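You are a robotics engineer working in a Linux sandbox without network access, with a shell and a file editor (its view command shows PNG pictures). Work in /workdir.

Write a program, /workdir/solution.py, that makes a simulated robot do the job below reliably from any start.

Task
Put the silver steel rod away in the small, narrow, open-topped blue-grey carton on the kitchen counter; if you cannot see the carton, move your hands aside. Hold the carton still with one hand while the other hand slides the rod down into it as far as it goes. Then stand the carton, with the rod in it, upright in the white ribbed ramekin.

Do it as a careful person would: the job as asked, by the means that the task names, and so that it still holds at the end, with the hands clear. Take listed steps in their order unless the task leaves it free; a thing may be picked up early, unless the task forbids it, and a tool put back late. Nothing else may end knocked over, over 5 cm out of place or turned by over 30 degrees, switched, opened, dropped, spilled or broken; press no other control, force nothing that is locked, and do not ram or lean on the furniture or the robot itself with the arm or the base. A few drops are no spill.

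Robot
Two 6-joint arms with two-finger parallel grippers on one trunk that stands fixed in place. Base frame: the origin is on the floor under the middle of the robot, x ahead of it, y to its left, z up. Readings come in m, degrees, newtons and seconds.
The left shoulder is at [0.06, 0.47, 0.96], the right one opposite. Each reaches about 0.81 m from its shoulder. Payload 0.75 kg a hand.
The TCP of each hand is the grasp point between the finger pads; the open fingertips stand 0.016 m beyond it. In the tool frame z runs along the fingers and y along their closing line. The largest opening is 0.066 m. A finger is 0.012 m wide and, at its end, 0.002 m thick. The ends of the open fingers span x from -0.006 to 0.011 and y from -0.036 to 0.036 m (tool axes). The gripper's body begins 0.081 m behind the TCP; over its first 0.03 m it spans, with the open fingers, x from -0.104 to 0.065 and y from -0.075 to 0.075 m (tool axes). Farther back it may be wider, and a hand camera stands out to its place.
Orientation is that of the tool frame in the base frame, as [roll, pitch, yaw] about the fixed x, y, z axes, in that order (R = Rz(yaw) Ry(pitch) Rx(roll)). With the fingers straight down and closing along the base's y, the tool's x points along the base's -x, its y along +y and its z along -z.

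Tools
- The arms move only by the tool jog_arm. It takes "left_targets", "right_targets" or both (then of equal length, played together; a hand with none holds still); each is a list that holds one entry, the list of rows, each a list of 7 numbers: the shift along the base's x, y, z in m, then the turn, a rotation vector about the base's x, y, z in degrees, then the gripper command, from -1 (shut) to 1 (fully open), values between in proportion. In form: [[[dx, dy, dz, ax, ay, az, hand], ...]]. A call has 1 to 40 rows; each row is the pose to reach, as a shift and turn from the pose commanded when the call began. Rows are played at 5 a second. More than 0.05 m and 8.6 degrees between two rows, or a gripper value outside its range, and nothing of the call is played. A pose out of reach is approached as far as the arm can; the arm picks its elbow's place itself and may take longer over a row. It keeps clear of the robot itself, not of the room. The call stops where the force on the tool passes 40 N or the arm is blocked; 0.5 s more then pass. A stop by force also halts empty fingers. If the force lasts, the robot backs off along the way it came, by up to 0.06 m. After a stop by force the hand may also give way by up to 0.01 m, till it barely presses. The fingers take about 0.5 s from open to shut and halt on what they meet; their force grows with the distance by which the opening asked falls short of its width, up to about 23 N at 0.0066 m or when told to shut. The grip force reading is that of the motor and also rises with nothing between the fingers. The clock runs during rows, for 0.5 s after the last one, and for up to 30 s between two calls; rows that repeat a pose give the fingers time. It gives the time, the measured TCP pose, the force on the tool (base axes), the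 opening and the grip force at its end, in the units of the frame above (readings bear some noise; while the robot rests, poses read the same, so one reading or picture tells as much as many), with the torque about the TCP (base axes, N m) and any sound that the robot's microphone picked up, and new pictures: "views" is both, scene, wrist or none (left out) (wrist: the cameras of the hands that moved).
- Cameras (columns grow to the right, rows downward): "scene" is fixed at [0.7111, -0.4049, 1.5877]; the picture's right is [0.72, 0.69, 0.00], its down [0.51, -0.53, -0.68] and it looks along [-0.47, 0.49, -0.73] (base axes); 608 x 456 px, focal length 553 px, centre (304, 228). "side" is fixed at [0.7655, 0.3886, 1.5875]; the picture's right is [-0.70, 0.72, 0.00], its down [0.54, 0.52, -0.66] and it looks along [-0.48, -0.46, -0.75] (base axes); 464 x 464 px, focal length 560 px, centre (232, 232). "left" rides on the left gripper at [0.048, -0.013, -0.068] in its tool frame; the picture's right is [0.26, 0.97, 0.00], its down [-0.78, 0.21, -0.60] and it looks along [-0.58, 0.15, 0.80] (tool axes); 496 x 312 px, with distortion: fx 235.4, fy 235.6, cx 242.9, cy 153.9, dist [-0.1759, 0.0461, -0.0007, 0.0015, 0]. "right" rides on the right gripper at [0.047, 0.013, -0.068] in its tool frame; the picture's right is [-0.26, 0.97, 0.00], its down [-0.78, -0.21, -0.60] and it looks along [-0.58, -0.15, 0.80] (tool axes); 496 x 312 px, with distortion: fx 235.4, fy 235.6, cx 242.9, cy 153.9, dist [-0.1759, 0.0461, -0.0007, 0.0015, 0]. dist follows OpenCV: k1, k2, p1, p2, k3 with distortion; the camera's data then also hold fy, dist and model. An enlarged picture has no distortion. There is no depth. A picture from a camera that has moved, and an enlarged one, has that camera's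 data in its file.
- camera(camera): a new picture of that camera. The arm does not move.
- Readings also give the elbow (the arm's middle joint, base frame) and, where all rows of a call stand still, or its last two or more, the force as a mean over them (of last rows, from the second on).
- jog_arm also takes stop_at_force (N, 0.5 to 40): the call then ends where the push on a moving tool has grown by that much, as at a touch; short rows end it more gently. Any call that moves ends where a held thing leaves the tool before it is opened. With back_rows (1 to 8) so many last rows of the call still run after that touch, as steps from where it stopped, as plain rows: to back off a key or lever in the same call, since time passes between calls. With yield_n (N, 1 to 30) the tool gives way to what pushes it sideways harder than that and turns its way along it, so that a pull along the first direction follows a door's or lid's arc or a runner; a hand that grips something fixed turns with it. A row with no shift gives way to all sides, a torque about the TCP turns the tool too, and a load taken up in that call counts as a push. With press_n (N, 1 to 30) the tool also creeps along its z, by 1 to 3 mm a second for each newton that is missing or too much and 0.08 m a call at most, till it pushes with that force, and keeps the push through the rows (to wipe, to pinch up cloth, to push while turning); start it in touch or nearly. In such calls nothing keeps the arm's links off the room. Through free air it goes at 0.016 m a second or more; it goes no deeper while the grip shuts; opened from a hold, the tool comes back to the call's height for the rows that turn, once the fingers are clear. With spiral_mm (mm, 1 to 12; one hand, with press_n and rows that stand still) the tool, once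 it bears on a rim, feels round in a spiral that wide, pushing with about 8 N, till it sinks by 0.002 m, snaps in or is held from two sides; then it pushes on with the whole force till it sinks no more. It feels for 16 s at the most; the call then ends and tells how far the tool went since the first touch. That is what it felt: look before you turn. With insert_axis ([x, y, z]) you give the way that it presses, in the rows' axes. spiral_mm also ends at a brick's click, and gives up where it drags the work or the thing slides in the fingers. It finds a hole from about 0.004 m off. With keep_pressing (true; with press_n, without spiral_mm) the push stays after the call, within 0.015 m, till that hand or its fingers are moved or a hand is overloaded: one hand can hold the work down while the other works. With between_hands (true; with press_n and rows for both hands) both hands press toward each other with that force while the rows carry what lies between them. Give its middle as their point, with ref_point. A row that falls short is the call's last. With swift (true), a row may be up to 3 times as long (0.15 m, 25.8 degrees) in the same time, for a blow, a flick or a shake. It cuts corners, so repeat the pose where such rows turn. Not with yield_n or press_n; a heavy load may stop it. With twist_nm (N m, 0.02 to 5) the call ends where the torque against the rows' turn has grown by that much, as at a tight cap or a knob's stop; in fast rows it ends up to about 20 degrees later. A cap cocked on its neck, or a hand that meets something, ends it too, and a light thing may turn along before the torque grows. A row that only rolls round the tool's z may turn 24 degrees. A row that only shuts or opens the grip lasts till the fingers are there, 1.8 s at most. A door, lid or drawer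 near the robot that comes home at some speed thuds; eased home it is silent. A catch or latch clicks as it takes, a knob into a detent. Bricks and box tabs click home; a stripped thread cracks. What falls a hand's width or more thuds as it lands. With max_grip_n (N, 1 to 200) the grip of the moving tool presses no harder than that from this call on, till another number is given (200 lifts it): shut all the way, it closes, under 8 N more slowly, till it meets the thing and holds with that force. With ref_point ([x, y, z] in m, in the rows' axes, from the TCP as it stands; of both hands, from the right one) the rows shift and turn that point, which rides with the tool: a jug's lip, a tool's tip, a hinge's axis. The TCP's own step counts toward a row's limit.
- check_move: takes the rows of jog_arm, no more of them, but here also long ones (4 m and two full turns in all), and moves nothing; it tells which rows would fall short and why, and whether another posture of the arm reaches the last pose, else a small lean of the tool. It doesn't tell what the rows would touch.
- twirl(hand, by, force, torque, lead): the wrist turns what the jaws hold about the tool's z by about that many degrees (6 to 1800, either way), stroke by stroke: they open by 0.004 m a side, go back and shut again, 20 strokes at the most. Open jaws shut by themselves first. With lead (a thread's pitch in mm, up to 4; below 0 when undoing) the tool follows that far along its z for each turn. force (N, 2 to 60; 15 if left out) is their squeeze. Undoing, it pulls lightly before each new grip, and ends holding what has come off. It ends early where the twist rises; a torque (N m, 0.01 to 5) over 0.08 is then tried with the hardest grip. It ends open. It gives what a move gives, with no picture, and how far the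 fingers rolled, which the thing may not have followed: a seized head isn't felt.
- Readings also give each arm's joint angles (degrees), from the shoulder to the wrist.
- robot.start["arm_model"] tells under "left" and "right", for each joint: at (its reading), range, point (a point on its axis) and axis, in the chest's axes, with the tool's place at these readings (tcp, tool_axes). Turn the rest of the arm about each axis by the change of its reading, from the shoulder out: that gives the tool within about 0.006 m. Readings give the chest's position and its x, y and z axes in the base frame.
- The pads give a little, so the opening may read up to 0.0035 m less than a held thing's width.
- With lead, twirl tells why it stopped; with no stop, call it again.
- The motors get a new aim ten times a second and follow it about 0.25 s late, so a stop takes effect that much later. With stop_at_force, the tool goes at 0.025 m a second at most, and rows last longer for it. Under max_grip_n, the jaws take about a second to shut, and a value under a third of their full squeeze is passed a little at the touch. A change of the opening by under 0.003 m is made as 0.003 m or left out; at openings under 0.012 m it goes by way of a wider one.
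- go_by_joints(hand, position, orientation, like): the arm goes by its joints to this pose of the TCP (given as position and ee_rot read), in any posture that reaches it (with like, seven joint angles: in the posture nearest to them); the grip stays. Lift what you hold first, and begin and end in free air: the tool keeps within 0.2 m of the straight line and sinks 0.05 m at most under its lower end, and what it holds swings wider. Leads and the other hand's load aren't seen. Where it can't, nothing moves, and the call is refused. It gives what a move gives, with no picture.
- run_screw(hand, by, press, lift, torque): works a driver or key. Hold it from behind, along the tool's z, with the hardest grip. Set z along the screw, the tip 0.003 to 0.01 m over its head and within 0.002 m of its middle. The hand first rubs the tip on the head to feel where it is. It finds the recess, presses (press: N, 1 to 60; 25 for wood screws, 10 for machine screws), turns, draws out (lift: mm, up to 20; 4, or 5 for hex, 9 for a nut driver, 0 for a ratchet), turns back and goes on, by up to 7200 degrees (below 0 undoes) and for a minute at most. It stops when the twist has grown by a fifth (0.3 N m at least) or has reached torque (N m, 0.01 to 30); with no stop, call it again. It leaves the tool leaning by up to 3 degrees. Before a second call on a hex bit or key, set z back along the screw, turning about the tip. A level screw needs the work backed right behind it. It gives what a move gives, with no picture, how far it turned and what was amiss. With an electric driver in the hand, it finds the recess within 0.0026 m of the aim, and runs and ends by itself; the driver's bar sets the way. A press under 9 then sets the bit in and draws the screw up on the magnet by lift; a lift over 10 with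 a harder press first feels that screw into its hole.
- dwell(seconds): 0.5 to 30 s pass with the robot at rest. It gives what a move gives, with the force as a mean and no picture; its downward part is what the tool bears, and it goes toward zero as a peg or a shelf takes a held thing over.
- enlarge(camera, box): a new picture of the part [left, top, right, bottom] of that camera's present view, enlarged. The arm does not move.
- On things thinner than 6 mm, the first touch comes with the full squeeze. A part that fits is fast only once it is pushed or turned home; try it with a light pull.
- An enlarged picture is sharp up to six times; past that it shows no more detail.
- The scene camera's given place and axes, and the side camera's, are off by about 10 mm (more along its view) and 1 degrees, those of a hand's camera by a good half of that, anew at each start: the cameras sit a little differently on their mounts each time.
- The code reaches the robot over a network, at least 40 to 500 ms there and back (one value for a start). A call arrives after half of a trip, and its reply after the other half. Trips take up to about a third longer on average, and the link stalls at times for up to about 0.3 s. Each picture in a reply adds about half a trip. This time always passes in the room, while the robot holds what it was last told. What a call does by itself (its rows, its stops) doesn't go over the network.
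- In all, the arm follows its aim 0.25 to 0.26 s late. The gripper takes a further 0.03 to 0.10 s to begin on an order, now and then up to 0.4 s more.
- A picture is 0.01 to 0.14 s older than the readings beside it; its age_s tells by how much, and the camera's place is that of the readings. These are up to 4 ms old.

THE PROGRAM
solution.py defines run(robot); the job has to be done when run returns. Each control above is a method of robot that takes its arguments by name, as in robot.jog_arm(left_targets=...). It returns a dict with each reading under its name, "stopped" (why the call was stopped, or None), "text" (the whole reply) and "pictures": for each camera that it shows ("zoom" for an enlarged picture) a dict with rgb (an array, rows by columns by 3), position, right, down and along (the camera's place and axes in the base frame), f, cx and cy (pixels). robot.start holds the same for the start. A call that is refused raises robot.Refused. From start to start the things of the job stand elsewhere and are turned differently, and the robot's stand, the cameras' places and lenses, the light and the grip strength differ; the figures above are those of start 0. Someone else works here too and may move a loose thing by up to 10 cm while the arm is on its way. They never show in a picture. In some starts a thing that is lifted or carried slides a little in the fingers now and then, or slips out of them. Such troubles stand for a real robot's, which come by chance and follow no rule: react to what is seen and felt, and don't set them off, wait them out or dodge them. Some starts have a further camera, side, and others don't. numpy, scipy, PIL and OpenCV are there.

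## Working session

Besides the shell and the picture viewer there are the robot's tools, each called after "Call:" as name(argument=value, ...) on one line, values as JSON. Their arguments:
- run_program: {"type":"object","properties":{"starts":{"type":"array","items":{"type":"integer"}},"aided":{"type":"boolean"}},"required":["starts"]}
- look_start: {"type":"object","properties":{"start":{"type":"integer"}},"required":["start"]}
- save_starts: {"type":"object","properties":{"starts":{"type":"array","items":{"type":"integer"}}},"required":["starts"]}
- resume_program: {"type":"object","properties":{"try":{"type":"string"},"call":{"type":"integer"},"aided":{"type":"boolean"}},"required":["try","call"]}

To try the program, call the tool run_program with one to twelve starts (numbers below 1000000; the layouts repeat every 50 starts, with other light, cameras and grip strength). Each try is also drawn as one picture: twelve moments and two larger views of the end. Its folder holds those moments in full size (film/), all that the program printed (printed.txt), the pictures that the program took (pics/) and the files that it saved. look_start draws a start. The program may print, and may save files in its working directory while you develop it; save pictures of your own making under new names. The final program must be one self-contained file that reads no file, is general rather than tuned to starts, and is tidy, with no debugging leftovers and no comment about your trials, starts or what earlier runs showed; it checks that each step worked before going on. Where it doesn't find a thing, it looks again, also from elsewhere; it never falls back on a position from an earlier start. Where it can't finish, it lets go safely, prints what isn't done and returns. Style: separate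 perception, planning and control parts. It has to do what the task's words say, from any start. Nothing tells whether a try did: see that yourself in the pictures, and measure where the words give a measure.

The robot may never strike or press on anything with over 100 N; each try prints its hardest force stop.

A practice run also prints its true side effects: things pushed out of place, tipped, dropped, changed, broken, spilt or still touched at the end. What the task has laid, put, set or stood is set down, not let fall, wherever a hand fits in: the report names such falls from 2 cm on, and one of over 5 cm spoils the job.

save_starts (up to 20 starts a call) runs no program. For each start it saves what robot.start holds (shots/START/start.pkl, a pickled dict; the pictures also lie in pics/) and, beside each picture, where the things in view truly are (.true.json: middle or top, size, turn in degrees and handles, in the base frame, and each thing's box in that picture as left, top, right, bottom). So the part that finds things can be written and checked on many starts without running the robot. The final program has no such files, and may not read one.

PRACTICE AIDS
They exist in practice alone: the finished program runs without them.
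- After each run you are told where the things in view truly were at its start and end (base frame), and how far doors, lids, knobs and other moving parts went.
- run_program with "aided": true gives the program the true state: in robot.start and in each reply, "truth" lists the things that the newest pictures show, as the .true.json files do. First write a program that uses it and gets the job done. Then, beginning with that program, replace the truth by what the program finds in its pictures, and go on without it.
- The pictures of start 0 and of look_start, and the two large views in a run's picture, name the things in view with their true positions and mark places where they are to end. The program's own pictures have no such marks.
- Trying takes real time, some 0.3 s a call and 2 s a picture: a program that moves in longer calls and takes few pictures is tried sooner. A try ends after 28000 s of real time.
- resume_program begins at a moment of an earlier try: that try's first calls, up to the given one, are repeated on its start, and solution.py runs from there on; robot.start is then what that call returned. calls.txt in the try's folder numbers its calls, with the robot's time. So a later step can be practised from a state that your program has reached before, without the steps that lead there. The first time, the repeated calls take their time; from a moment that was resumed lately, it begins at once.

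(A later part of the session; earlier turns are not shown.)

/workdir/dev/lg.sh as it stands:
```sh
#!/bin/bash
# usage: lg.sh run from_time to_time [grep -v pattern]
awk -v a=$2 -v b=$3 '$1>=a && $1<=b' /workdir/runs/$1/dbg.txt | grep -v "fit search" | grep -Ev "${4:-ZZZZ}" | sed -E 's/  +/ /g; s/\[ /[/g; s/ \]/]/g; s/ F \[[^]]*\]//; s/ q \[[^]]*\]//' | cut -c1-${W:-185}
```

Call:
run_program(starts=[10,12,13,14,15,16,17,18], aided=true)

```text
start 10: the program ran to its end; ended at 353 s after 172 calls; force stops 0; side effects: none; picture: runs/015_start10/film.png
truly, at the start (base frame, m): eyelet setter middle [0.39, 0.15, 0.895], turned -90.0 degrees; open eyelet setter carton middle [0.602, 0.044, 0.925], turned 22.0 degrees; eyelet setters carton top [0.602, 0.044, 0.894], turned 22.0 degrees; ramekin middle [0.363, -0.177, 0.913], turned 90.0 degrees
truly, at the end (base frame, m): eyelet setter middle [0.363, -0.185, 0.962], turned 164.0 degrees; open eyelet setter carton middle [0.362, -0.178, 0.933], turned 86.0 degrees; eyelet setters carton top [0.362, -0.178, 0.902], turned 86.0 degrees; ramekin middle [0.363, -0.177, 0.913], turned 90.0 degrees
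352 s: The rod is in the carton, and the carton stands in the ramekin.

start 12: the program ran to its end; ended at 404 s after 218 calls; force stops 0; side effects: none; picture: runs/015_start12/film.png
truly, at the start (base frame, m): eyelet setter middle [0.44, 0.2, 0.895], turned -90.0 degrees; open eyelet setter carton middle [0.654, 0.046, 0.925], turned 147.0 degrees; eyelet setters carton top [0.654, 0.046, 0.894], turned 147.0 degrees; ramekin middle [0.565, -0.272, 0.913], turned 69.0 degrees
truly, at the end (base frame, m): eyelet setter middle [0.571, -0.271, 0.962], turned 106.0 degrees; open eyelet setter carton middle [0.565, -0.275, 0.933], turned 47.0 degrees; eyelet setters carton top [0.565, -0.275, 0.902], turned 47.0 degrees; ramekin middle [0.565, -0.272, 0.913], turned 69.0 degrees
223 s: Trouble: the rod is not where it was seen before.
403 s: The rod is in the carton, and the carton stands in the ramekin.

start 13: the program ran to its end; ended at 319 s after 171 calls; force stops 0; side effects: none; picture: runs/015_start13/film.png
truly, at the start (base frame, m): eyelet setter middle [0.39, 0.2, 0.895], turned -90.0 degrees; open eyelet setter carton middle [0.589, -0.016, 0.925], turned -26.0 degrees; eyelet setters carton top [0.589, -0.016, 0.894], turned -26.0 degrees; ramekin middle [0.571, -0.18, 0.913], turned 72.0 degrees
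truly, at the end (base frame, m): eyelet setter middle [0.57, -0.172, 0.962], turned 176.0 degrees; open eyelet setter carton middle [0.572, -0.179, 0.933], turned -96.0 degrees; eyelet setters carton top [0.572, -0.179, 0.902], turned -96.0 degrees; ramekin middle [0.571, -0.18, 0.913], turned 72.0 degrees
318 s: The rod is in the carton, and the carton stands in the ramekin.

start 14: the program ran to its end; ended at 634 s after 303 calls; force stops 0; side effects: none; picture: runs/015_start14/film.png
truly, at the start (base frame, m): eyelet setter middle [0.44, 0.25, 0.895], turned -90.0 degrees; open eyelet setter carton middle [0.682, 0.15, 0.925], turned 126.0 degrees; eyelet setters carton top [0.682, 0.15, 0.894], turned 126.0 degrees; ramekin middle [0.463, -0.193, 0.913], turned 175.0 degrees
truly, at the end (base frame, m): eyelet setter middle [0.46, -0.188, 0.96], turned -176.0 degrees; open eyelet setter carton middle [0.464, -0.192, 0.933], turned 120.0 degrees; eyelet setters carton top [0.464, -0.192, 0.902], turned 120.0 degrees; ramekin middle [0.463, -0.193, 0.913], turned 175.0 degrees
314 s: Trouble: the right arm was stopped: stopped in row 10 (right hand): the held thing left the tool; the commanded pose is now the measured one.
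381 s: Trouble: the left arm was stopped: stopped in row 6 (left hand): the held thing left the tool; the commanded pose is now the measured one.
459 s: Trouble: the left arm was stopped: stopped in row 13 (left hand): the held thing left the tool; the commanded pose is now the measured one.
517 s: Trouble: the right arm was stopped: stopped in row 6 (right hand): the held thing left the tool; the commanded pose is now the measured one.
633 s: The rod is in the carton, and the carton stands in the ramekin.

start 15: the program ran to its end; ended at 1557 s after 701 calls; force stops 2, the hardest at 41 N; side effects: none; picture: runs/015_start15/film.png
truly, at the start (base frame, m): eyelet setter middle [0.34, 0.2, 0.895], turned -90.0 degrees; open eyelet setter carton middle [0.41, -0.013, 0.925], turned -140.0 degrees; eyelet setters carton top [0.41, -0.013, 0.894], turned -140.0 degrees; ramekin middle [0.477, -0.251, 0.913], turned -63.0 degrees
truly, at the end (base frame, m): eyelet setter middle [0.473, -0.245, 0.962], turned -98.0 degrees; open eyelet setter carton middle [0.474, -0.252, 0.933], turned -96.0 degrees; eyelet setters carton top [0.474, -0.252, 0.902], turned -96.0 degrees; ramekin middle [0.477, -0.251, 0.913], turned -63.0 degrees; tea towel middle [0.518, -0.75, 0.893], its own corners [[0.404, -0.917, 0.891], [0.409, -0.915, 0.893], [0.408, -0.909, 0.894], [0.408, -0.904, 0.896]], 27% lying open
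160 s: Trouble: the fingers did not get the rod as planned.
426 s: Trouble: the rod is not to be seen in the carton.
593 s: Trouble: the right arm was stopped: stopped in row 6 (right hand): the force on the tool passed its limit at 41 N (the readings are from after the stop); the commanded pose is now the measured one.
749 s: Trouble: the right arm was stopped: stopped in row 5 (right hand): the force on the tool passed its limit at 40 N (the readings are from after the stop); the commanded pose is now the measured one.
906 s: Trouble: the fingers did not get the carton as planned.
1467 s: Trouble: the right arm was stopped: stopped in row 6 (right hand): the held thing left the tool; the commanded pose is now the measured one.
1556 s: The rod is in the carton, and the carton stands in the ramekin.

start 16: the program ran to its end; ended at 330 s after 170 calls; force stops 0; side effects: none; picture: runs/015_start16/film.png
truly, at the start (base frame, m): eyelet setter middle [0.39, 0.2, 0.895], turned -90.0 degrees; open eyelet setter carton middle [0.494, 0.232, 0.925], turned -104.0 degrees; eyelet setters carton top [0.494, 0.232, 0.894], turned -104.0 degrees; ramekin middle [0.337, -0.149, 0.913], turned -92.0 degrees
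truly, at the end (base frame, m): eyelet setter middle [0.334, -0.154, 0.96], turned 173.0 degrees; open eyelet setter carton middle [0.336, -0.149, 0.933], turned -94.0 degrees; eyelet setters carton top [0.336, -0.149, 0.902], turned -94.0 degrees; ramekin middle [0.337, -0.149, 0.913], turned -93.0 degrees; tea towel middle [0.568, -0.75, 0.893], its own corners [[0.454, -0.917, 0.891], [0.459, -0.915, 0.893], [0.458, -0.908, 0.894], [0.458, -0.904, 0.896]], 27% lying open
328 s: The rod is in the carton, and the carton stands in the ramekin.

start 17: the program ran to its end; ended at 360 s after 162 calls; force stops 0; side effects: none; picture: runs/015_start17/film.png
truly, at the start (base frame, m): eyelet setter middle [0.34, 0.2, 0.895], turned -90.0 degrees; open eyelet setter carton middle [0.389, 0.104, 0.925], turned 69.0 degrees; eyelet setters carton top [0.389, 0.104, 0.894], turned 69.0 degrees; ramekin middle [0.426, -0.281, 0.913], turned 131.0 degrees
truly, at the end (base frame, m): eyelet setter middle [0.421, -0.289, 0.962], turned 175.0 degrees; open eyelet setter carton middle [0.425, -0.283, 0.933], turned 73.0 degrees; eyelet setters carton top [0.425, -0.283, 0.902], turned 73.0 degrees; ramekin middle [0.426, -0.281, 0.913], turned 131.0 degrees; tea towel middle [0.518, -0.75, 0.893], its own corners [[0.404, -0.917, 0.891], [0.409, -0.915, 0.893], [0.408, -0.909, 0.894], [0.408, -0.904, 0.896]], 27% lying open
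358 s: The rod is in the carton, and the carton stands in the ramekin.

start 18: the program ran to its end; ended at 338 s after 141 calls; force stops 0; side effects: none; picture: runs/015_start18/film.png
truly, at the start (base frame, m): eyelet setter middle [0.34, 0.25, 0.895], turned -90.0 degrees; open eyelet setter carton middle [0.475, 0.087, 0.925], turned 79.0 degrees; eyelet setters carton top [0.475, 0.087, 0.894], turned 79.0 degrees; ramekin middle [0.328, -0.01, 0.913], turned -58.0 degrees
truly, at the end (base frame, m): eyelet setter middle [0.33, -0.001, 0.962], turned -178.0 degrees; open eyelet setter carton middle [0.328, -0.007, 0.933], turned 86.0 degrees; eyelet setters carton top [0.328, -0.007, 0.902], turned 86.0 degrees; ramekin middle [0.328, -0.01, 0.913], turned -58.0 degrees; tea towel middle [0.518, -0.7, 0.893], its own corners [[0.404, -0.867, 0.891], [0.409, -0.865, 0.893], [0.408, -0.858, 0.894], [0.408, -0.854, 0.896]], 27% lying open
335 s: The rod is in the carton, and the carton stands in the ramekin.
```

```bash
cd /workdir; W=200 dev/lg.sh 015_start14 295 470 | grep -vE "ramekin \[|> (withdraw|let_go|close|feel)|< close|STOPPED" | head -90
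```

```text
 297.5 #138 left at [0.5115 0.1029 1.0385] miss [2.5 -0.7 0.4] [0.1 -0. 0.2] w 0.0381
 303.3 #139 left at [0.27 0.452 1.1581] miss [-3.5 0.7 18.6] [0. -0.2 -2.] w 0.0381
 303.3 fit rod_in_carton rod [56, 57] q 0.41 seen 1.00 m 0.31 mid [0.5034 0.0402 0.9549] z [-0.004 -0.012 -1.] yaw -100 d [-1.1 -2.1 0.6] [3.5 0.9 0.] TRUE [-1. 4. 1.] 171.0 180
 303.3 > carry #141 right ramekin
 309.2 #144 right at [0.5036 0.0364 0.9935] miss [1.8 1.4 -10.8] [-1.2 0.9 -0.] w 0.0208
 309.2 fit slip_in carton [60, 61] q 0.58 seen 1.61 m 0.49 mid [0.5043 0.0414 0.9723] z [0.021 0.029 0.999] yaw 80 d [1.1 0.2 -0.6] [0.4 0.8 0.3] TRUE [-1. 4. -1.] 81.0 1
 314.2 SOUND heard: thud
 314.2 #149 right at [0.4871 -0.0606 1.012] miss [24.6 135.5 7.7] [0.4 0.1 4.6] w 0.0
 314.2 PRINT Trouble: the right arm was stopped: stopped in row 10 (right hand): the held thing left the tool; the commanded pose is now the measured one.
 319.3 #152 right at [0.4781 -0.101 1.0265] miss [0.1 -0.5 -4.3] [-0.3 0.4 -0.] w 0.0281
 321.9 #153 right at [0.4712 -0.1072 1.0826] miss [2.2 1.3 1.8] [0.2 -0.2 0.1] w 0.0281
 328.5 #154 right at [0.2328 -0.5924 1.1525] miss [-2.8 0.6 13.] [-1. 0.1 0.8] w 0.0281
 328.5 > find #154 ramekin carton rod
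 328.5 fit examine carton [66] q 0.13 seen 1.00 m 0.10 mid [0.4923 -0.0346 0.925] z [0. 0. 1.] yaw 61 d [4.1 20.8 0.] [0. 0. -15.4] TRUE [16. -16. 19.] -76.0 90
 328.5 fit examine carton [67] q 0.45 seen 1.00 m 0.35 mid [0.4753 -0.0147 0.906] z [-0.791 0.612 0.] yaw 142 d [-0.6 -0.3 0.] [0. -0. -2.2] TRUE [-1. 4. -0.] -76.0 90
 328.5 fit examine carton [68] q 0.14 seen 1.00 m 0.11 mid [0.7465 -0.3454 0.906] z [-0.02 -1. 0.] yaw -91 d [-7. -8.2 0.] [0. -0. 0.7] TRUE [271. -326. -0.] -76.0 90
 328.5 fit rod_in_carton rod [69] q 0.37 seen 0.53 m 0.24 mid [0.4543 0.006 0.899] z [0.73 -0.675 0.107] yaw 141 d [0.7 -1.9 0.7] [1.6 0.1 0.] TRUE [11. -6. 2.] -140.0 89
 328.5 rss 271 front 0.35 clutter [[0.51, -0.45], [0.51, -0.42], [0.54, -0.45], [0.54, -0.42], [0.57, -0.45], [0.6, -0.3], [0.63, -0.48], [0.75, -0.36], [0.78, -0.39], [0.78, -0.36]]
 328.5 > move #160 left carton p35 w22 c0.2 
 328.5 > take #160 left carton p35 w22 c0.2
 362.0 #163 left at [0.4267 0.0244 0.9909] miss [-3.6 0.9 -7.1] [0.4 2.3 -0.8] w 0.05
 362.0 fit shift_of carton [70, 71] q 0.53 seen 1.79 m 0.45 mid [0.4755 -0.0143 0.906] z [-0.792 0.611 0.] yaw 142 d [0.2 0.4 0.] [0. -0. 0.1] TRUE [-1. 5. -0.] -76.0 90
 365.2 #166 left at [0.4357 0.0176 0.9594] miss [0.4 0.6 0.7] [0.2 -0.2 0.1] w 0.05
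 367.5 #167 left at [0.4372 0.0151 0.9468] miss [-0.9 0.5 -1.1] [0. 0.3 0.1] w 0.05
 367.5 fit shift_of carton [72, 73] q 0.54 seen 1.65 m 0.46 mid [0.4756 -0.0148 0.906] z [-0.788 0.615 0.] yaw 142 d [0.1 -0.5 0.] [0. -0. -0.3] TRUE [-0. 4. -0.] -76.0 90
 370.7 #170 left at [0.4524 0.0024 0.9183] miss [-0.9 -0.1 -1.7] [0. 0.3 -0.2] w 0.05
 372.8 #171 left at [0.4598 -0.0012 0.9114] miss [1.1 0.5 0.3] [-0.2 -0.3 0.] w 0.05
 375.4 fit take carton [74, 75] q 0.48 seen 1.43 m 0.40 mid [0.4756 -0.0142 0.906] z [-0.797 0.604 -0.] yaw 53 d [-0.8 -0.4 0.] [-0. 0. 0.6] TRUE [-0. 4. 0.] -39.0 90
 375.4 > carry #174 left 
 378.3 #175 left at [0.4602 -0.0013 0.927] miss [0.4 -0.4 -2.6] [0.2 0.1 0.2] w 0.0211
 378.3 fit slip_in carton [76, 77] q 0.48 seen 1.64 m 0.41 mid [0.4774 -0.0159 0.9066] z [-0.796 0.606 0.007] yaw 159 d [-7. 0.3 13.3] [-0.5 -0.2 -0.] TRUE [-1. 4. 1.] -16.0 90
 381.4 #178 left at [0.4595 -0.003 0.9452] miss [-0.7 -1.7 0.7] [-0.3 0.2 -0.4] w 0.0
 381.4 PRINT Trouble: the left arm was stopped: stopped in row 6 (left hand): the held thing left the tool; the commanded pose is now the measured one.
 386.6 #181 left at [0.4394 0.012 0.9765] miss [0.4 -0.8 -5.6] [0.7 0.1 0.] w 0.0281
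 389.1 #182 left at [0.4329 0.0209 1.0358] miss [1.6 -1.2 3.7] [-0.3 -0.1 0.1] w 0.0281
 398.7 #184 left at [0.2707 0.452 1.1473] miss [-2.8 0.7 7.8] [1. 0.2 0.6] w 0.0281
 398.7 > find #184 ramekin carton rod
 398.7 fit examine carton [80] q 0.31 seen 0.98 m 0.24 mid [0.4861 -0.0063 0.9249] z [-0.779 0.628 0.006] yaw -163 d [9.6 11.5 0.] [0. 0. -1.2] TRUE [7. 15. 19.] -67.0 90
 398.7 fit examine carton [81] q 0.43 seen 0.88 m 0.32 mid [0.4787 -0.0168 0.906] z [-0.77 0.638 0.] yaw 140 d [-0.4 -0.2 0.] [0. -0. -0.5] TRUE [-0. 4. -0.] -67.0 90
 398.7 fit examine carton [82] q 0.14 seen 1.00 m 0.11 mid [0.7472 -0.3462 0.906] z [-0.03 -1. 0.] yaw -92 d [-6.4 -9.1 0.] [0. -0. 0.2] TRUE [268. -325. -0.] -67.0 90
 398.7 fit rod_in_carton rod [83] q 0.37 seen 0.64 m 0.25 mid [0.4613 0.0019 0.9006] z [0.758 -0.634 0.154] yaw 144 d [0.1 -1.8 -2.] [-3.2 -3.9 0.] TRUE [15. -8. 4.] -138.0 89
 398.7 rss 272 front 0.35 clutter [[0.51, -0.45], [0.51, -0.42], [0.54, -0.45], [0.54, -0.42], [0.57, -0.45], [0.6, -0.3], [0.63, -0.48], [0.75, -0.36], [0.78, -0.39], [0.78, -0.36]]
 398.7 > move #190 left carton p35 w22 c0.4 
 398.7 > take #190 left carton p35 w22 c0.4
 431.3 #193 left at [0.4342 0.025 0.9934] miss [-0.4 2.5 -4.6] [0.3 2.5 -0.8] w 0.05
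 431.3 fit shift_of carton [84, 85] q 0.50 seen 1.82 m 0.43 mid [0.4788 -0.0166 0.906] z [-0.773 0.634 0.] yaw 141 d [0.1 0.2 0.] [-0. 0. 0.3] TRUE [-0. 4. -0.] -67.0 90
 434.4 #196 left at [0.4379 0.017 0.9573] miss [-2.3 0.8 -2.] [0.3 0. -0.1] w 0.05
 436.5 #197 left at [0.4425 0.014 0.9483] miss [0.3 0.7 0.4] [0.1 -0. 0.3] w 0.05
 436.5 fit shift_of carton [86, 87] q 0.51 seen 1.64 m 0.43 mid [0.4791 -0.017 0.906] z [-0.771 0.636 0.] yaw 140 d [0.3 -0.4 0.] [-0. -0. -0.2] TRUE [0. 4. -0.] -67.0 90
 439.6 #200 left at [0.4569 0.0015 0.9185] miss [-0.6 0.6 -1.8] [-0.2 0.3 -0.3] w 0.05
 441.8 #201 left at [0.4635 -0.003 0.9133] miss [0.9 0.4 2.3] [0. -0.3 -0.1] w 0.05
 443.5 #202 left at [0.462 -0.0027 0.9096] miss [-0.5 0.7 -1.5] [-0.1 0.3 0.] w 0.05
 445.2 #203 left at [0.4629 -0.0049 0.9144] miss [0.4 -1.5 3.3] [-0.1 -0.4 0.2] w 0.05
 447.0 #204 left at [0.4615 -0.002 0.9082] miss [-1.1 1.4 -2.9] [0.2 0.2 0.2] w 0.05
 448.8 #205 left at [0.4634 -0.0049 0.9143] miss [0.9 -1.5 3.2] [-0.3 -0.1 -0.4] w 0.05
 451.3 fit take carton [88, 89] q 0.50 seen 1.52 m 0.42 mid [0.4778 -0.0174 0.906] z [-0.77 0.638 -0.] yaw -130 d [-1.5 -0.7 0.] [0. -0. 0.] TRUE [-0. 5. 0.] 41.0 90
 451.3 > carry #208 left 
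 454.1 #209 left at [0.4643 -0.0057 0.9251] miss [-0.4 -1. -9.1] [0.7 0.6 -0.2] w 0.0211
 454.1 fit slip_in carton [90, 91] q 0.53 seen 1.52 m 0.44 mid [0.4775 -0.0184 0.9157] z [-0.769 0.638 0.022] yaw 152 d [0.1 -0.2 0.3] [-0.2 -0.3 -0.3] TRUE [-0. 4. -0.] 127.0 89
 459.3 #212 left at [0.4661 0.0045 0.9405] miss [-4. -14.6 -18.6] [25.7 -63.8 -60.] w 0.0
 459.3 PRINT Trouble: the left arm was stopped: stopped in row 13 (left hand): the held thing left the tool; the commanded pose is now the measured one.
 464.4 #215 left at [0.4605 0.0198 0.9771] miss [1. -1.4 -4.2] [0.1 0.2 -0.] w 0.0281
 466.9 #216 left at [0.4554 0.0294 1.0307] miss [3.9 -0.8 -0.6] [0.3 -0.1 0.3] w 0.0281
```

View /workdir/runs/015_start15/film.png

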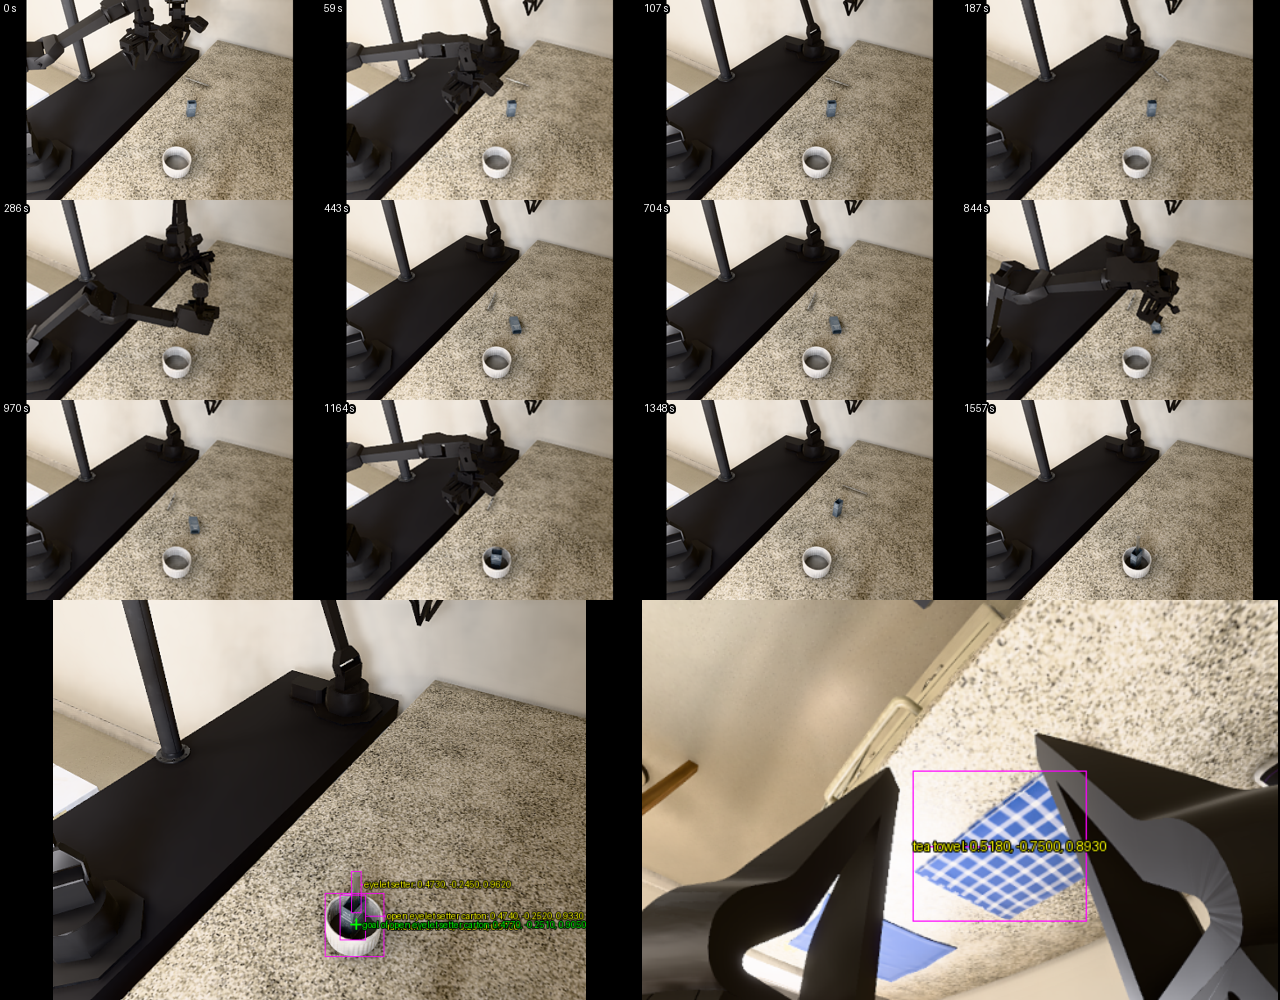

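```bash
cd /workdir; W=200 dev/lg.sh 015_start15 130 165 | grep -vE "ramekin \[|> (withdraw|let_go|close|feel)|STOPPED"; echo ...; W=200 dev/lg.sh 015_start15 165 450 '#[0-9]+ (left|right) at' | grep -vE "ramekin \[|> (withdraw|let_go|close|feel)|STOPPED" | cut -c1-190
```

```text
 130.4 #45 right at [0.4348 -0.0496 0.973] miss [-1. -0.3 -0.3] [-0.1 0.2 0.1] w 0.0598
 132.5 #46 right at [0.4377 -0.047 0.9642] miss [-0.2 -0.3 -0.2] [0. -0.1 -0.1] w 0.0598
 132.5 fit shift_of carton [22, 23] q 0.54 seen 1.53 m 0.45 mid [0.4086 -0.0092 0.925] z [0. 0. 1.] yaw 38 d [-0.2 0.3 0.] [0. 0. -0.1] TRUE [-1. 4. -0.] -140.0 0
 135.1 #49 right at [0.419 -0.0228 0.9488] miss [0.1 -0.3 -1.4] [0.1 -0.1 0.] w 0.0598
 137.2 #50 right at [0.4124 -0.015 0.9435] miss [-0.2 -0.7 -2.] [-0.2 0.3 -0.2] w 0.0598
 138.8 #51 right at [0.4131 -0.0145 0.9477] miss [0.5 -0.2 2.3] [0.2 -0.3 0.3] w 0.0598
 140.4 #52 right at [0.4133 -0.0142 0.9462] miss [0.7 0.2 0.7] [-0.1 -0.2 -0.2] w 0.0598
 142.6 < close None 0.0311
 142.6 fit take carton [24, 25] q 0.49 seen 1.16 m 0.39 mid [0.4091 -0.0079 0.925] z [-0.003 -0.002 1.] yaw 38 d [-0. 0.9 0.] [-0. -0. 0.] TRUE [-2. 4. 0.] -142.0 0
 144.0 > take #56 left rod p-0 w11 c0.0
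 149.1 #58 left at [0.3589 0.2128 0.9946] miss [-1.8 0. -7.4] [0.8 0.7 -0.2] w 0.0388
 149.1 fit shift_of rod [26, 27] q 0.51 seen 1.32 m 0.42 mid [0.338 0.2047 0.8955] z [-1. -0.001 -0.] yaw 0 d [0.1 -0.1 0.] [-0. -0. -0.2] TRUE [-2. 5. 0.] -90.0 90
 149.1 fit shift_of rod [26, 27] q 0.40 seen 1.27 m 0.32 mid [0.3381 0.2048 0.8955] z [0.999 -0.052 0.] yaw -3 d [0.1 0.1 0.] [-0. -0. -3.] TRUE [-2. 5. 0.] -90.0 90
 151.8 #61 left at [0.3673 0.2079 0.9611] miss [0.1 1.1 -1.5] [0.3 0.4 0.] w 0.0388
 153.9 #62 left at [0.3704 0.2039 0.9529] miss [0.4 -0.9 0.9] [-0.1 -0.3 -0.1] w 0.0388
 153.9 fit shift_of rod [28, 29] q 0.51 seen 1.26 m 0.41 mid [0.338 0.2047 0.8955] z [-1. -0.007 -0.] yaw 0 d [0.1 0. 0.] [0. -0. 0.4] TRUE [-2. 5. 0.] -90.0 90
 153.9 fit shift_of rod [28, 29] q 0.41 seen 1.21 m 0.33 mid [0.3371 0.2055 0.8955] z [0.998 -0.063 0.] yaw -4 d [-1. 0.7 0.] [-0. 0. -4.] TRUE [-3. 5. 0.] -90.0 90
 156.7 #65 left at [0.3687 0.2064 0.9182] miss [-1.4 1.7 -0.3] [-0.1 -0. 0.2] w 0.0388
 158.7 #66 left at [0.3703 0.2057 0.9071] miss [0.2 0.7 0.1] [0.2 0. 0.] w 0.0388
 160.1 < close None 0.0
 160.1 PRINT Trouble: the fingers did not get the rod as planned.
 165.0 #70 left at [0.3716 0.204 0.9552] miss [1.1 -1.1 2.4] [-0.5 -0.5 -0.] w 0.028
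...
 171.1 > put_back #72 right
 187.8 > find #78 ramekin carton rod
 187.8 fit examine carton [32] q 0.60 seen 1.00 m 0.46 mid [0.4091 -0.0075 0.925] z [0. 0. 1.] yaw 36 d [0.3 -0.2 0.] [0. 0. -1.7] TRUE [-2. 4. 0.] -142.0 0
 187.8 fit examine rod [33] q 0.18 seen 1.00 m 0.14 mid [0.3241 0.2089 0.8955] z [0.999 -0.035 -0.] yaw 178 d [-13.9 4.1 0.] [0. 0. -2.4] TRUE [-6. -53. -1.] -115.0 90
 187.8 fit examine rod [34] q 0.58 seen 1.00 m 0.44 mid [0.3277 0.2664 0.8955] z [-0.905 0.425 0.] yaw 155 d [6.3 -5. 0.] [-0. -0. 0.3] TRUE [-2. 4. -1.] -115.0 90
 187.8 fit examine rod [35] q 0.29 seen 0.66 m 0.20 mid [0.3841 0.0148 0.8955] z [-0.436 0.9 0.] yaw 116 d [1.6 -3.8 0.] [0. 0. 1.] TRUE [54. -247. -1.] -115.0 90
 187.8 rss 266 front 0.25 clutter [[0.3, -0.24], [0.3, -0.21], [0.3, -0.18], [0.45, -0.48], [0.45, -0.45], [0.45, -0.42], [0.48, -0.48], [0.48, -0.45], [0.48, -0.42], [0.51, -0.48], [0.51, -
 187.8 > pack #84 right carton p25 w32 c0.2 left rod p-0 w11 c0.0
 187.8 > take #84 right carton p25 w32 c0.2
 202.6 fit shift_of carton [36, 37] q 0.51 seen 0.84 m 0.37 mid [0.4091 -0.0088 0.925] z [0. 0. 1.] yaw 36 d [0. -1.2 0.] [0. 0. -0.] TRUE [-2. 3. 0.] -142.0 0
 207.5 fit shift_of carton [38, 39] q 0.53 seen 1.44 m 0.44 mid [0.4094 -0.008 0.925] z [0. 0. 1.] yaw 35 d [0.2 0.7 0.] [0. 0. -0.6] TRUE [-2. 4. 0.] -142.0 0
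 216.1 < close None 0.0315
 216.1 fit take carton [40, 41] q 0.53 seen 1.15 m 0.42 mid [0.4093 -0.0068 0.925] z [0.001 0.001 1.] yaw 35 d [-0.1 1.2 0.] [0. 0. 0.] TRUE [-2. 5. -1.] -142.0 0
 217.4 > take #99 left rod p-0 w11 c0.0
 222.1 fit shift_of rod [42, 43] q 0.58 seen 1.71 m 0.50 mid [0.3278 0.2665 0.8955] z [-0.904 0.427 0.] yaw 155 d [0.1 0.1 0.] [0. -0. -0.1] TRUE [-2. 4. -1.] -115.0 90
 222.1 fit shift_of rod [42, 43] q 0.43 seen 1.70 m 0.36 mid [0.326 0.2689 0.8955] z [0.908 -0.42 -0.] yaw 155 d [-1.7 2.4 0.] [0. -0. 0.4] TRUE [-4. 7. -1.] -115.0 90
 227.0 fit shift_of rod [44, 45] q 0.58 seen 1.63 m 0.49 mid [0.3276 0.2666 0.8955] z [-0.906 0.423 0.] yaw 155 d [-0.2 0.2 0.] [-0. 0. 0.2] TRUE [-2. 5. -1.] -115.0 90
 227.0 fit shift_of rod [44, 45] q 0.42 seen 1.62 m 0.36 mid [0.3261 0.2688 0.8955] z [0.907 -0.42 -0.] yaw 155 d [-1.5 2.2 0.] [-0. -0. 0.2] TRUE [-4. 7. -1.] -115.0 90
 236.6 < close None 0.0101
 236.6 fit take rod [46, 47] q 0.43 seen 1.45 m 0.36 mid [0.3288 0.2687 0.8955] z [-0.907 0.422 0.] yaw 65 d [0.7 0.9 0.] [0. -0. 0.4] TRUE [-2. 5. -0.] -115.0 90
 236.6 > insert #114 
 239.1 fit slip_in rod [48, 49] q 0.44 seen 1.46 m 0.36 mid [0.3297 0.2673 0.9286] z [-0.902 0.431 -0.013] yaw -29 d [-0.6 -0.4 -0.4] [0. -0.3 0.6] TRUE [-1. 4. 1.] -115.0 91
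 258.1 fit slip_in carton [50, 51] q 0.53 seen 1.12 m 0.42 mid [0.4094 -0.0057 0.9247] z [0.016 -0.023 1.] yaw 36 d [0. -0.1 0.8] [-0.3 -1.6 0.1] TRUE [-2. 5. -1.] -142.0 0
 258.1 fit slip_in rod [52, 53, 54] q 0.46 seen 2.27 m 0.41 mid [0.3768 0.0139 1.0442] z [0.09 -0.056 -0.994] yaw -30 d [1.6 0.8 2.1] [0. -6.5 0.1] TRUE [-2. 6. 0.] -129.0 173
 383.1 fit slip_in rod [55, 56, 57] q 0.25 seen 1.62 m 0.21 mid [0.4117 -0.0028 1.0296] z [0.023 0.007 -1.] yaw -75 d [2.8 2.2 -0.5] [0. 0.2 1.] TRUE [6. -7. -6.] -175.0 151
 383.1 fit slip_in rod [55, 56, 57] q 0.30 seen 1.52 m 0.25 mid [0.4124 -0.0109 1.0295] z [0.012 0.145 -0.989] yaw -75 d [2. 0.7 7.4] [0.1 8.1 2.4] TRUE [6. -15. -7.] -175.0 151
 411.9 < feel_down -0.009476205600222772 0.0101
 425.5 fit rod_in_carton rod [58, 59] q 0.16 seen 0.82 m 0.12 mid [0.4206 -0.0003 0.9544] z [0.058 -0.013 -0.998] yaw -144 d [4.9 -1.8 1.3] [-0.7 -1.3 0.] TRUE [34. -34. 23.] -169.0 130
 425.5 PRINT Trouble: the rod is not to be seen in the carton.
 425.5 > put_back #187 right
 442.7 > find #192 ramekin carton rod
 442.7 fit examine carton [62] q 0.03 seen 0.90 m 0.02 mid [0.3947 0.0034 0.925] z [0. 0. 1.] yaw 23 d [-15. 9. 0.] [0. 0. -12.7] TRUE [-58. 65. 24.] -142.0 90
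 442.7 fit examine carton [63] q 0.62 seen 1.00 m 0.48 mid [0.4522 -0.058 0.901] z [0.616 -0.788 0.] yaw 38 d [0.3 -0.6 0.] [-0. -0. -0.3] TRUE [-1. 4. -0.] -142.0 90
 442.7 fit examine carton [64] q 0.09 seen 0.36 m 0.05 mid [0.4663 -0.2305 0.901] z [-0.56 -0.828 0.] yaw -34 d [3.6 12.1 0.] [-0. 0. 19.9] TRUE [13. -169. -0.] -142.0 90
 442.7 fit rod_in_carton rod [65] q 0.19 seen 0.76 m 0.14 mid [0.4616 -0.0875 0.8988] z [-0.681 0.731 0.045] yaw -137 d [-3.7 -0.6 0.1] [-0.9 4.1 -0.] TRUE [155. -103. 3.] 15.0 90
 442.7 fit examine rod [66] q 0.20 seen 0.65 m 0.13 mid [0.393 -0.0018 0.8955] z [-0.728 0.685 0.] yaw 137 d [-11.5 -1.2 0.] [0. 0. 4.5] TRUE [86. -18. -1.] 15.0 90
 442.7 fit examine rod [67] q 0.18 seen 0.50 m 0.11 mid [0.448 -0.2708 0.8955] z [0.409 -0.912 -0.] yaw 114 d [-0.8 8.1 0.] [0. 0. -7.5] TRUE [141. -287. -1.] 15.0 90
 442.7 fit examine rod [68] q 0.19 seen 1.00 m 0.15 mid [0.2494 0.1006 0.8955] z [0.012 -1. 0.] yaw -89 d [-5.7 9.6 0.] [0. -0. 1.1] TRUE [-58. 85. -1.] 15.0 90
 442.7 > tour #201 
```

```bash
cd /workdir; awk '$1>=236 && $1<=414' runs/015_start15/dbg.txt | grep " at \[" | sed -E 's/  +/ /g; s/\[ /[/g; s/ \]/]/g' | cut -c1-170 | head -50
```

```text
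 239.1 #115 left at [0.3574 0.2535 0.9397] miss [0.5 -0.6 3.] [-0.4 -0.3 0.] F [-3.0, 3.5, -2.3] w 0.0101 q [-36. -73. 95. 0. 68. -11.]
 258.1 #122 left at [0.3654 0.0192 1.0771] miss [-0.2 0.8 -1.5] [-0.1 0.5 -0.4] F [1.0, -3.3, -0.7] w 0.0101 q [-69. -67. 99. 123. 48. -135.]
 376.6 #159 left at [0.405 0.0021 1.0658] miss [-0.4 -1.2 0.1] [-0.3 0.2 -0.4] F [1.3, -1.2, -3.8] w 0.0101 q [-43. -63. 91. -119. 37. 128.]
 378.2 #160 left at [0.407 0.0047 1.068] miss [1.6 1.4 2.3] [-0. -0.3 0.6] F [6.2, -3.4, -0.8] w 0.0101 q [-43. -63. 92. -120. 36. 129.]
 379.9 #161 left at [0.4031 0.0027 1.0627] miss [-2.3 -0.6 -3.] [0.4 0.4 -0.6] F [-5.4, 3.5, -3.8] w 0.0101 q [-43. -63. 92. -118. 37. 128.]
 381.5 #162 left at [0.4065 0.0025 1.0673] miss [1.1 -0.7 1.6] [-0.5 -0.2 0.3] F [3.6, -2.9, -1.1] w 0.0101 q [-43. -63. 91. -120. 37. 130.]
 383.1 #163 left at [0.406 0.0041 1.0662] miss [0.6 0.8 0.5] [-0.1 -0.5 -0.] F [5.6, -4.6, 0.8] w 0.0101 q [-43. -63. 92. -119. 37. 130.]
 386.9 #167 left at [0.4031 0.0034 1.0476] miss [-2.3 0.2 -2.6] [0.3 0.5 -0.2] F [-2.4, 2.0, -4.3] w 0.0101 q [-43. -62. 93. -122. 38. 132.]
 389.3 #168 left at [0.4061 0.0038 1.0346] miss [0.7 0.5 3.] [-0.2 -0.2 0.1] F [2.1, -3.1, -0.5] w 0.0101 q [-43. -60. 94. -125. 40. 137.]
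 391.7 #169 left at [0.4049 0.0039 1.0179] miss [-0.5 0.6 -0.7] [-0. -0.1 -0.1] F [0.9, 0.2, -3.0] w 0.0101 q [-43. -58. 95. -127. 41. 140.]
 394.2 #170 left at [0.4055 0.0036 1.0019] miss [0.1 0.3 0.] [-0.1 0.1 0.1] F [-1.0, 2.0, -1.3] w 0.0101 q [-43. -56. 95. -130. 43. 143.]
 396.2 #171 left at [0.4044 0.0028 0.9956] miss [-1. -0.5 1.9] [0. 0.2 -0.3] F [-0.8, 0.9, 1.0] w 0.0101 q [-43. -56. 96. -130. 44. 143.]
 398.0 #172 left at [0.4051 0.0029 0.9947] miss [-0.2 -0.4 3.1] [-0.4 -0.4 0.2] F [1.9, -1.3, 0.6] w 0.0101 q [-43. -55. 96. -132. 44. 145.]
 399.9 #173 left at [0.4048 0.0032 0.9915] miss [-0.6 -0. 0.8] [-0.2 0. -0.2] F [-3.8, 2.7, -0.2] w 0.0101 q [-43. -55. 96. -131. 44. 144.]
 401.7 #174 left at [0.4059 0.0033 0.989] miss [0.5 -0. 1.5] [-0.3 -0.1 0.2] F [-0.5, -0.3, 0.3] w 0.0101 q [-43. -55. 96. -132. 44. 145.]
 403.5 #175 left at [0.4052 0.0033 0.9853] miss [-0.1 0.1 0.3] [0.1 -0.1 -0.1] F [0.1, 2.2, 1.1] w 0.0101 q [-43. -54. 96. -131. 45. 145.]
 405.6 #176 left at [0.4054 0.0029 0.9835] miss [-0. -0.4 2.2] [-0.2 0.1 -0.] F [-0.3, 1.2, 2.4] w 0.0101 q [-43. -54. 96. -132. 45. 146.]
 407.4 #177 left at [0.4054 0.0029 0.9818] miss [0. -0.4 2.3] [-0.4 -0.4 -0.2] F [1.8, -0.1, 3.1] w 0.0101 q [-43. -54. 96. -132. 46. 147.]
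 409.2 #178 left at [0.4053 0.0033 0.9794] miss [-0.1 0.1 1.7] [-0.2 -0. 0.1] F [-3.3, 3.4, 3.6] w 0.0101 q [-43. -54. 96. -133. 45. 147.]
 411.1 #179 left at [0.4053 0.0039 0.9782] miss [-0.1 0.7 2.8] [-0.3 0.1 -0.] F [-3.5, 4.4, 5.9] w 0.0101 q [-43. -54. 96. -133. 46. 147.]
```

```bash
cd /workdir; W=175 dev/lg.sh 015_start15 450 1400 '#[0-9]+ (left|right) at' | grep -vE "ramekin \[|> (withdraw|let_go|close|feel|take)|STOPPED|fit (shift_of|take|slip_in)|clutter" | cut -c1-175; grep -B4 -A1 STOPPED runs/015_start15/dbg.txt | grep " at \[" | sed -E 's/  +/ /g; s/\[ /[/g; s/ \]/]/g' | cut -c1-170 | head -8
```

```text
 548.8 fit rod_in_carton rod [79, 76, 73, 82] q 0.19 seen 3.10 m 0.17 mid [0.4785 -0.0725 0.9058] z [-0.585 0.81 -0.037] yaw -144 d [4.7 3.1 -1.3] [1.4 -1.3 -0.] TRUE [171. -8
 548.8 > move #233 right carton p25 w32 c2.6 
 592.8 PRINT Trouble: the right arm was stopped: stopped in row 6 (right hand): the force on the tool passed its limit at 41 N (the readings are from after the stop); the comm
 603.5 > find #250 ramekin carton rod
 603.5 fit examine carton [89] q 0.62 seen 0.92 m 0.47 mid [0.4522 -0.0579 0.901] z [0.617 -0.787 0.] yaw 38 d [-1.2 0.5 0.] [0. 0. -0.4] TRUE [-1. 4. -0.] -142.0 90
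 603.5 fit rod_in_carton rod [90] q 0.19 seen 0.76 m 0.13 mid [0.4617 -0.0873 0.8986] z [-0.684 0.728 0.047] yaw -137 d [-3.5 -0.7 0.1] [-0.8 4.2 0.] TRUE [155. -103. 3.] 15.0
 603.5 fit examine rod [91] q 0.31 seen 0.71 m 0.22 mid [0.4743 -0.0561 0.8955] z [-0.622 0.783 0.] yaw 128 d [-5.4 16.6 0.] [0. 0. 2.1] TRUE [167. -72. -1.] 15.0 90
 603.5 fit examine rod [92] q 0.26 seen 0.43 m 0.15 mid [0.4393 -0.2555 0.8955] z [-0.875 0.484 0.] yaw 151 d [-9.3 23.2 0.] [-0. 0. 29.4] TRUE [132. -271. -1.] 15.0 90
 603.5 fit examine rod [93] q 0.20 seen 1.00 m 0.15 mid [0.2494 0.1052 0.8955] z [0.034 0.999 -0.] yaw -92 d [-5.7 14.1 0.] [0. 0. -1.6] TRUE [-58. 89. -1.] 15.0 90
 603.5 > tour #257 
 704.3 fit rod_in_carton rod [104, 101, 105, 107] q 0.18 seen 3.12 m 0.17 mid [0.4776 -0.0719 0.9001] z [-0.561 0.821 0.106] yaw -146 d [4.3 0.7 -2.2] [2.6 -2.9 0.] TRUE [171.
 704.3 > move #289 right carton p25 w32 c2.5 
 748.9 PRINT Trouble: the right arm was stopped: stopped in row 5 (right hand): the force on the tool passed its limit at 40 N (the readings are from after the stop); the comm
 759.5 > find #306 ramekin carton rod
 759.5 fit examine carton [114] q 0.63 seen 0.92 m 0.47 mid [0.4522 -0.058 0.901] z [0.615 -0.788 0.] yaw 38 d [-0.8 0.3 0.] [-0. -0. -0.6] TRUE [-1. 4. -0.] -142.0 90
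 759.5 fit rod_in_carton rod [115] q 0.18 seen 0.76 m 0.13 mid [0.4616 -0.0873 0.8985] z [-0.682 0.73 0.045] yaw -137 d [-3.5 -0.9 -0.1] [-0.9 4.2 0.] TRUE [155. -103. 2.] 15.
 759.5 fit examine rod [116] q 0.30 seen 0.71 m 0.21 mid [0.4743 -0.056 0.8955] z [-0.621 0.784 0.] yaw 128 d [-4.3 16.2 0.] [-0. -0. 3.6] TRUE [167. -72. -1.] 15.0 90
 759.5 fit examine rod [117] q 0.19 seen 0.70 m 0.13 mid [0.4465 -0.2832 0.8955] z [0.468 -0.884 -0.] yaw 118 d [-2.1 -4.4 0.] [-0. -0. -3.9] TRUE [139. -299. -1.] 15.0 90
 759.5 fit examine rod [118] q 0.24 seen 0.70 m 0.17 mid [0.4508 -0.0288 0.8955] z [-0.639 0.769 0.] yaw 130 d [-0.5 -0.5 0.] [-0. 0. -1.3] TRUE [144. -45. -1.] 15.0 90
 759.5 > tour #313 
 859.6 fit rod_in_carton rod [129, 126, 123, 132] q 0.19 seen 3.08 m 0.17 mid [0.4789 -0.073 0.9053] z [-0.572 0.819 -0.04] yaw -145 d [4.7 2.6 -0.7] [1.2 -2.2 0.] TRUE [172. 
 859.6 > move #345 right carton p25 w32 c2.6 
 905.6 < close None 0.0357
 905.6 PRINT Trouble: the fingers did not get the carton as planned.
 919.8 > find #365 ramekin carton rod
 919.8 fit examine carton [139] q 0.63 seen 0.97 m 0.48 mid [0.4483 -0.0605 0.901] z [0.551 -0.834 0.] yaw 33 d [-4.1 -2.8 0.] [-0. -0. -4.3] TRUE [-2. 5. -0.] -147.0 90
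 919.8 fit rod_in_carton rod [140] q 0.19 seen 0.84 m 0.14 mid [0.4535 -0.0908 0.9001] z [-0.579 0.813 0.065] yaw -145 d [-5.3 0.7 -0.8] [0.3 1.2 -0.] TRUE [146. -107. 4.] 15.
 919.8 fit examine rod [141] q 0.27 seen 0.62 m 0.18 mid [0.4704 -0.0665 0.8955] z [0.563 -0.827 -0.] yaw 124 d [-8.6 6.2 0.] [0. 0. -0.5] TRUE [163. -83. -1.] 15.0 90
 919.8 fit examine rod [142] q 0.24 seen 0.67 m 0.16 mid [0.429 -0.0516 0.8955] z [-0.511 0.86 -0.] yaw -59 d [-2.4 7.2 0.] [0. -0. 1.1] TRUE [122. -68. -1.] 15.0 90
 919.8 fit examine rod [143] q 0.20 seen 0.58 m 0.13 mid [0.4485 -0.2786 0.8955] z [-0.52 0.854 0.] yaw 121 d [0. -0.2 0.] [0. -0. -0.3] TRUE [141. -295. -1.] 15.0 90
 919.8 > tour #372 
1020.1 fit rod_in_carton rod [154, 151, 155, 157] q 0.23 seen 3.47 m 0.21 mid [0.4732 -0.0763 0.9057] z [-0.523 0.851 -0.047] yaw -148 d [4.9 3.1 -2.] [0.8 -1. -0.] TRUE [166.
1020.1 > deliver #404 right carton p45 w32 c0.7
1053.9 < close None 0.0311
1053.9 > carry #421 right ramekin
1088.5 < feel_down -0.0005406184323486461 0.0308
1103.3 > find #453 ramekin carton rod
1103.3 fit examine carton [180] q 0.41 seen 0.74 m 0.29 mid [0.47 -0.2384 0.933] z [0. 0. 1.] yaw 23 d [-4.9 10.7 0.] [0. 0. -1.4] TRUE [-5. 15. 0.] -156.0 0
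1103.3 fit examine carton [181] q 0.38 seen 0.57 m 0.25 mid [0.4671 -0.2345 0.925] z [0. 0. 1.] yaw 26 d [-4.2 8.8 0.] [0. 0. -4.7] TRUE [-8. 19. -8.] -156.0 0
1103.3 fit examine carton [182] q 0.38 seen 0.57 m 0.25 mid [0.467 -0.2339 0.925] z [0. 0. 1.] yaw 25 d [-4.4 9.4 0.] [0. 0. -5.5] TRUE [-8. 19. -8.] -156.0 0
1103.3 fit rod_in_carton rod [183] q 0.11 seen 0.62 m 0.07 mid [0.4596 -0.2454 0.9616] z [-0.081 0.036 -0.996] yaw -157 d [-5.2 -0.8 -0.3] [0.2 2.6 -0.] TRUE [153. -261. 66.] 
1103.3 fit examine rod [184] q 0.12 seen 0.42 m 0.07 mid [0.481 -0.2229 0.8955] z [-0.629 0.778 -0.] yaw -51 d [-3.3 16.8 0.] [0. 0. -13.9] TRUE [174. -239. -1.] 15.0 90
1103.3 fit examine rod [185] q 0.18 seen 0.71 m 0.13 mid [0.4469 -0.2839 0.8955] z [0.466 -0.885 -0.] yaw 118 d [-1.8 -5. 0.] [-0. 0. -3.9] TRUE [140. -300. -1.] 15.0 90
1103.3 fit examine rod [186] q 0.21 seen 1.00 m 0.16 mid [0.2488 0.2476 0.8955] z [0.037 0.999 0.] yaw 88 d [-6.6 3.5 0.] [-0. -0. -6.6] TRUE [-58. 232. -1.] 15.0 90
1103.3 > tour #462 
1209.7 fit rod_in_carton rod [198, 193, 196, 200] q 0.07 seen 2.20 m 0.06 mid [0.474 -0.2358 0.9605] z [-0.208 -0.162 -0.965] yaw -158 d [-0.5 -0.7 0.1] [-0.6 2. 0.] TRUE [167
1209.7 fit examine rod [198, 193, 196, 201] q 0.13 seen 1.75 m 0.11 mid [0.4616 -0.2272 0.8955] z [-0.548 0.837 -0.] yaw -57 d [-22.7 12.5 0.] [0. 0. -19.6] TRUE [155. -243. -
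1209.7 fit examine rod [189, 195, 190, 202] q 0.44 seen 3.85 m 0.41 mid [0.3055 0.0202 0.8955] z [-0.255 0.967 0.] yaw 105 d [-0.1 -0.3 0.] [0. -0. -0.2] TRUE [-2. 4. -1.] 15.
1209.7 fit examine rod [194, 198, 203] q 0.21 seen 2.94 m 0.19 mid [0.252 0.169 0.8955] z [0.087 0.996 0.] yaw 85 d [0.8 2.8 0.] [0. -0. 1.4] TRUE [-55. 153. -1.] 15.0 90
1209.7 > move #497 left rod p15 w11 c0.5 
1239.5 < close None 0.0101
1239.5 > carry #510 left 
1261.0 < feel_down -0.0012024641708814308 0.0101
1272.2 > find #528 ramekin carton rod
1272.2 fit examine carton [216] q 0.43 seen 1.00 m 0.33 mid [0.4701 -0.2384 0.933] z [0. 0. 1.] yaw 21 d [0.1 0. 0.] [0. 0. -1.6] TRUE [-5. 15. 0.] -156.0 0
1272.2 fit examine rod [217] q 0.42 seen 1.00 m 0.32 mid [0.4292 0.1973 0.8955] z [-1. -0.008 0.] yaw -180 d [-0.1 7.1 0.] [-0. 0. 0.5] TRUE [-3. 8. -1.] 90.0 90
1272.2 fit examine rod [218] q 0.41 seen 1.00 m 0.32 mid [0.4293 0.1972 0.8955] z [-1. -0.007 -0.] yaw 0 d [1.2 1.8 0.] [0. -0. 1.9] TRUE [-3. 8. -1.] 90.0 90
1272.2 fit examine rod [219] q 0.16 seen 0.53 m 0.10 mid [0.4531 -0.2694 0.8955] z [-0.645 0.764 0.] yaw 130 d [4.7 9. 0.] [0. 0. 8.5] TRUE [21. -458. -1.] 90.0 90
1272.2 > move #534 right carton p60 w22 c0.9 
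1306.0 < close None 0.021
1306.0 > carry #548 right 
1334.8 < feel_down -0.0009081889990584201 0.021
1348.2 > find #573 ramekin carton rod
1348.2 fit examine carton [236] q 0.62 seen 1.00 m 0.48 mid [0.4288 0.0085 0.925] z [0. 0. 1.] yaw 82 d [-0.6 -2.2 0.] [0. 0. 2.] TRUE [-1. 4. 0.] -100.0 0
1348.2 fit examine rod [237] q 0.42 seen 1.00 m 0.32 mid [0.4293 0.1973 0.8955] z [-1. -0.008 0.] yaw -180 d [0.1 0. 0.] [-0. 0. 0.] TRUE [-3. 8. -1.] 90.0 90
1348.2 fit examine rod [238] q 0.41 seen 1.00 m 0.32 mid [0.4292 0.1972 0.8955] z [-1. -0.008 -0.] yaw 0 d [1.1 1.4 0.] [0. 0. 2.6] TRUE [-3. 8. -1.] 90.0 90
1348.2 fit examine rod [239] q 0.18 seen 0.70 m 0.13 mid [0.4464 -0.2829 0.8955] z [0.467 -0.884 -0.] yaw 118 d [-2.1 -4.4 0.] [-0. 0. -3.8] TRUE [14. -472. -1.] 90.0 90
1348.2 > pack #579 right carton p20 w32 c0.5 left rod p-0 w11 c0.0
1382.1 < close None 0.0311
1399.6 < close None 0.0098
1399.6 > insert #607 
 584.8 #243 right at [0.466 -0.0763 0.9164] miss [1.5 -0.7 9.2] [0. -0.8 -0.3] F [-5.7, -4.1, 2.8] w 0.0592 q [35. -45. 61. 30. 60. 71.]
 586.9 #244 right at [0.4664 -0.0758 0.916] miss [1.9 -0.1 8.8] [0.9 -0.2 -0.3] F [-2.1, -7.6, 11.8] w 0.0595 q [35. -44. 61. 31. 60. 70.]
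 589.0 #245 right at [0.4665 -0.0757 0.9159] miss [2. -0. 8.8] [0.7 -0.4 -0.4] F [-4.2, -9.1, 17.3] w 0.0595 q [35. -44. 61. 31. 60. 70.]
 591.0 #246 right at [0.4666 -0.0755 0.9159] miss [2.1 0.2 8.8] [0.7 -0.6 -0.2] F [-5.4, -9.8, 22.2] w 0.0595 q [35. -44. 61. 31. 60. 70.]
 592.8 #247 right at [0.4663 -0.0757 0.916] miss [1.8 -0. 8.9] [0.5 -0.4 -0.5] F [-4.5, -4.4, 1.0] w 0.0595 q [35. -44. 61. 31. 60. 71.]
 741.0 #299 right at [0.4644 -0.0764 0.9164] miss [0.1 -0.9 9.3] [0.4 -0.5 -0.] F [-2.0, -3.1, 3.4] w 0.0592 q [35. -45. 62. 31. 60. 70.]
 743.0 #300 right at [0.4658 -0.0754 0.9161] miss [1.6 0.2 8.9] [0.9 -0.5 -0.2] F [-15.1, -12.5, 5.0] w 0.0592 q [35. -44. 61. 31. 60. 70.]
 745.1 #301 right at [0.4663 -0.0756 0.9158] miss [2. 0. 8.7] [0.6 -0.2 -0.9] F [-12.0, -11.8, 14.2] w 0.0592 q [35. -44. 61. 31. 60. 71.]
```

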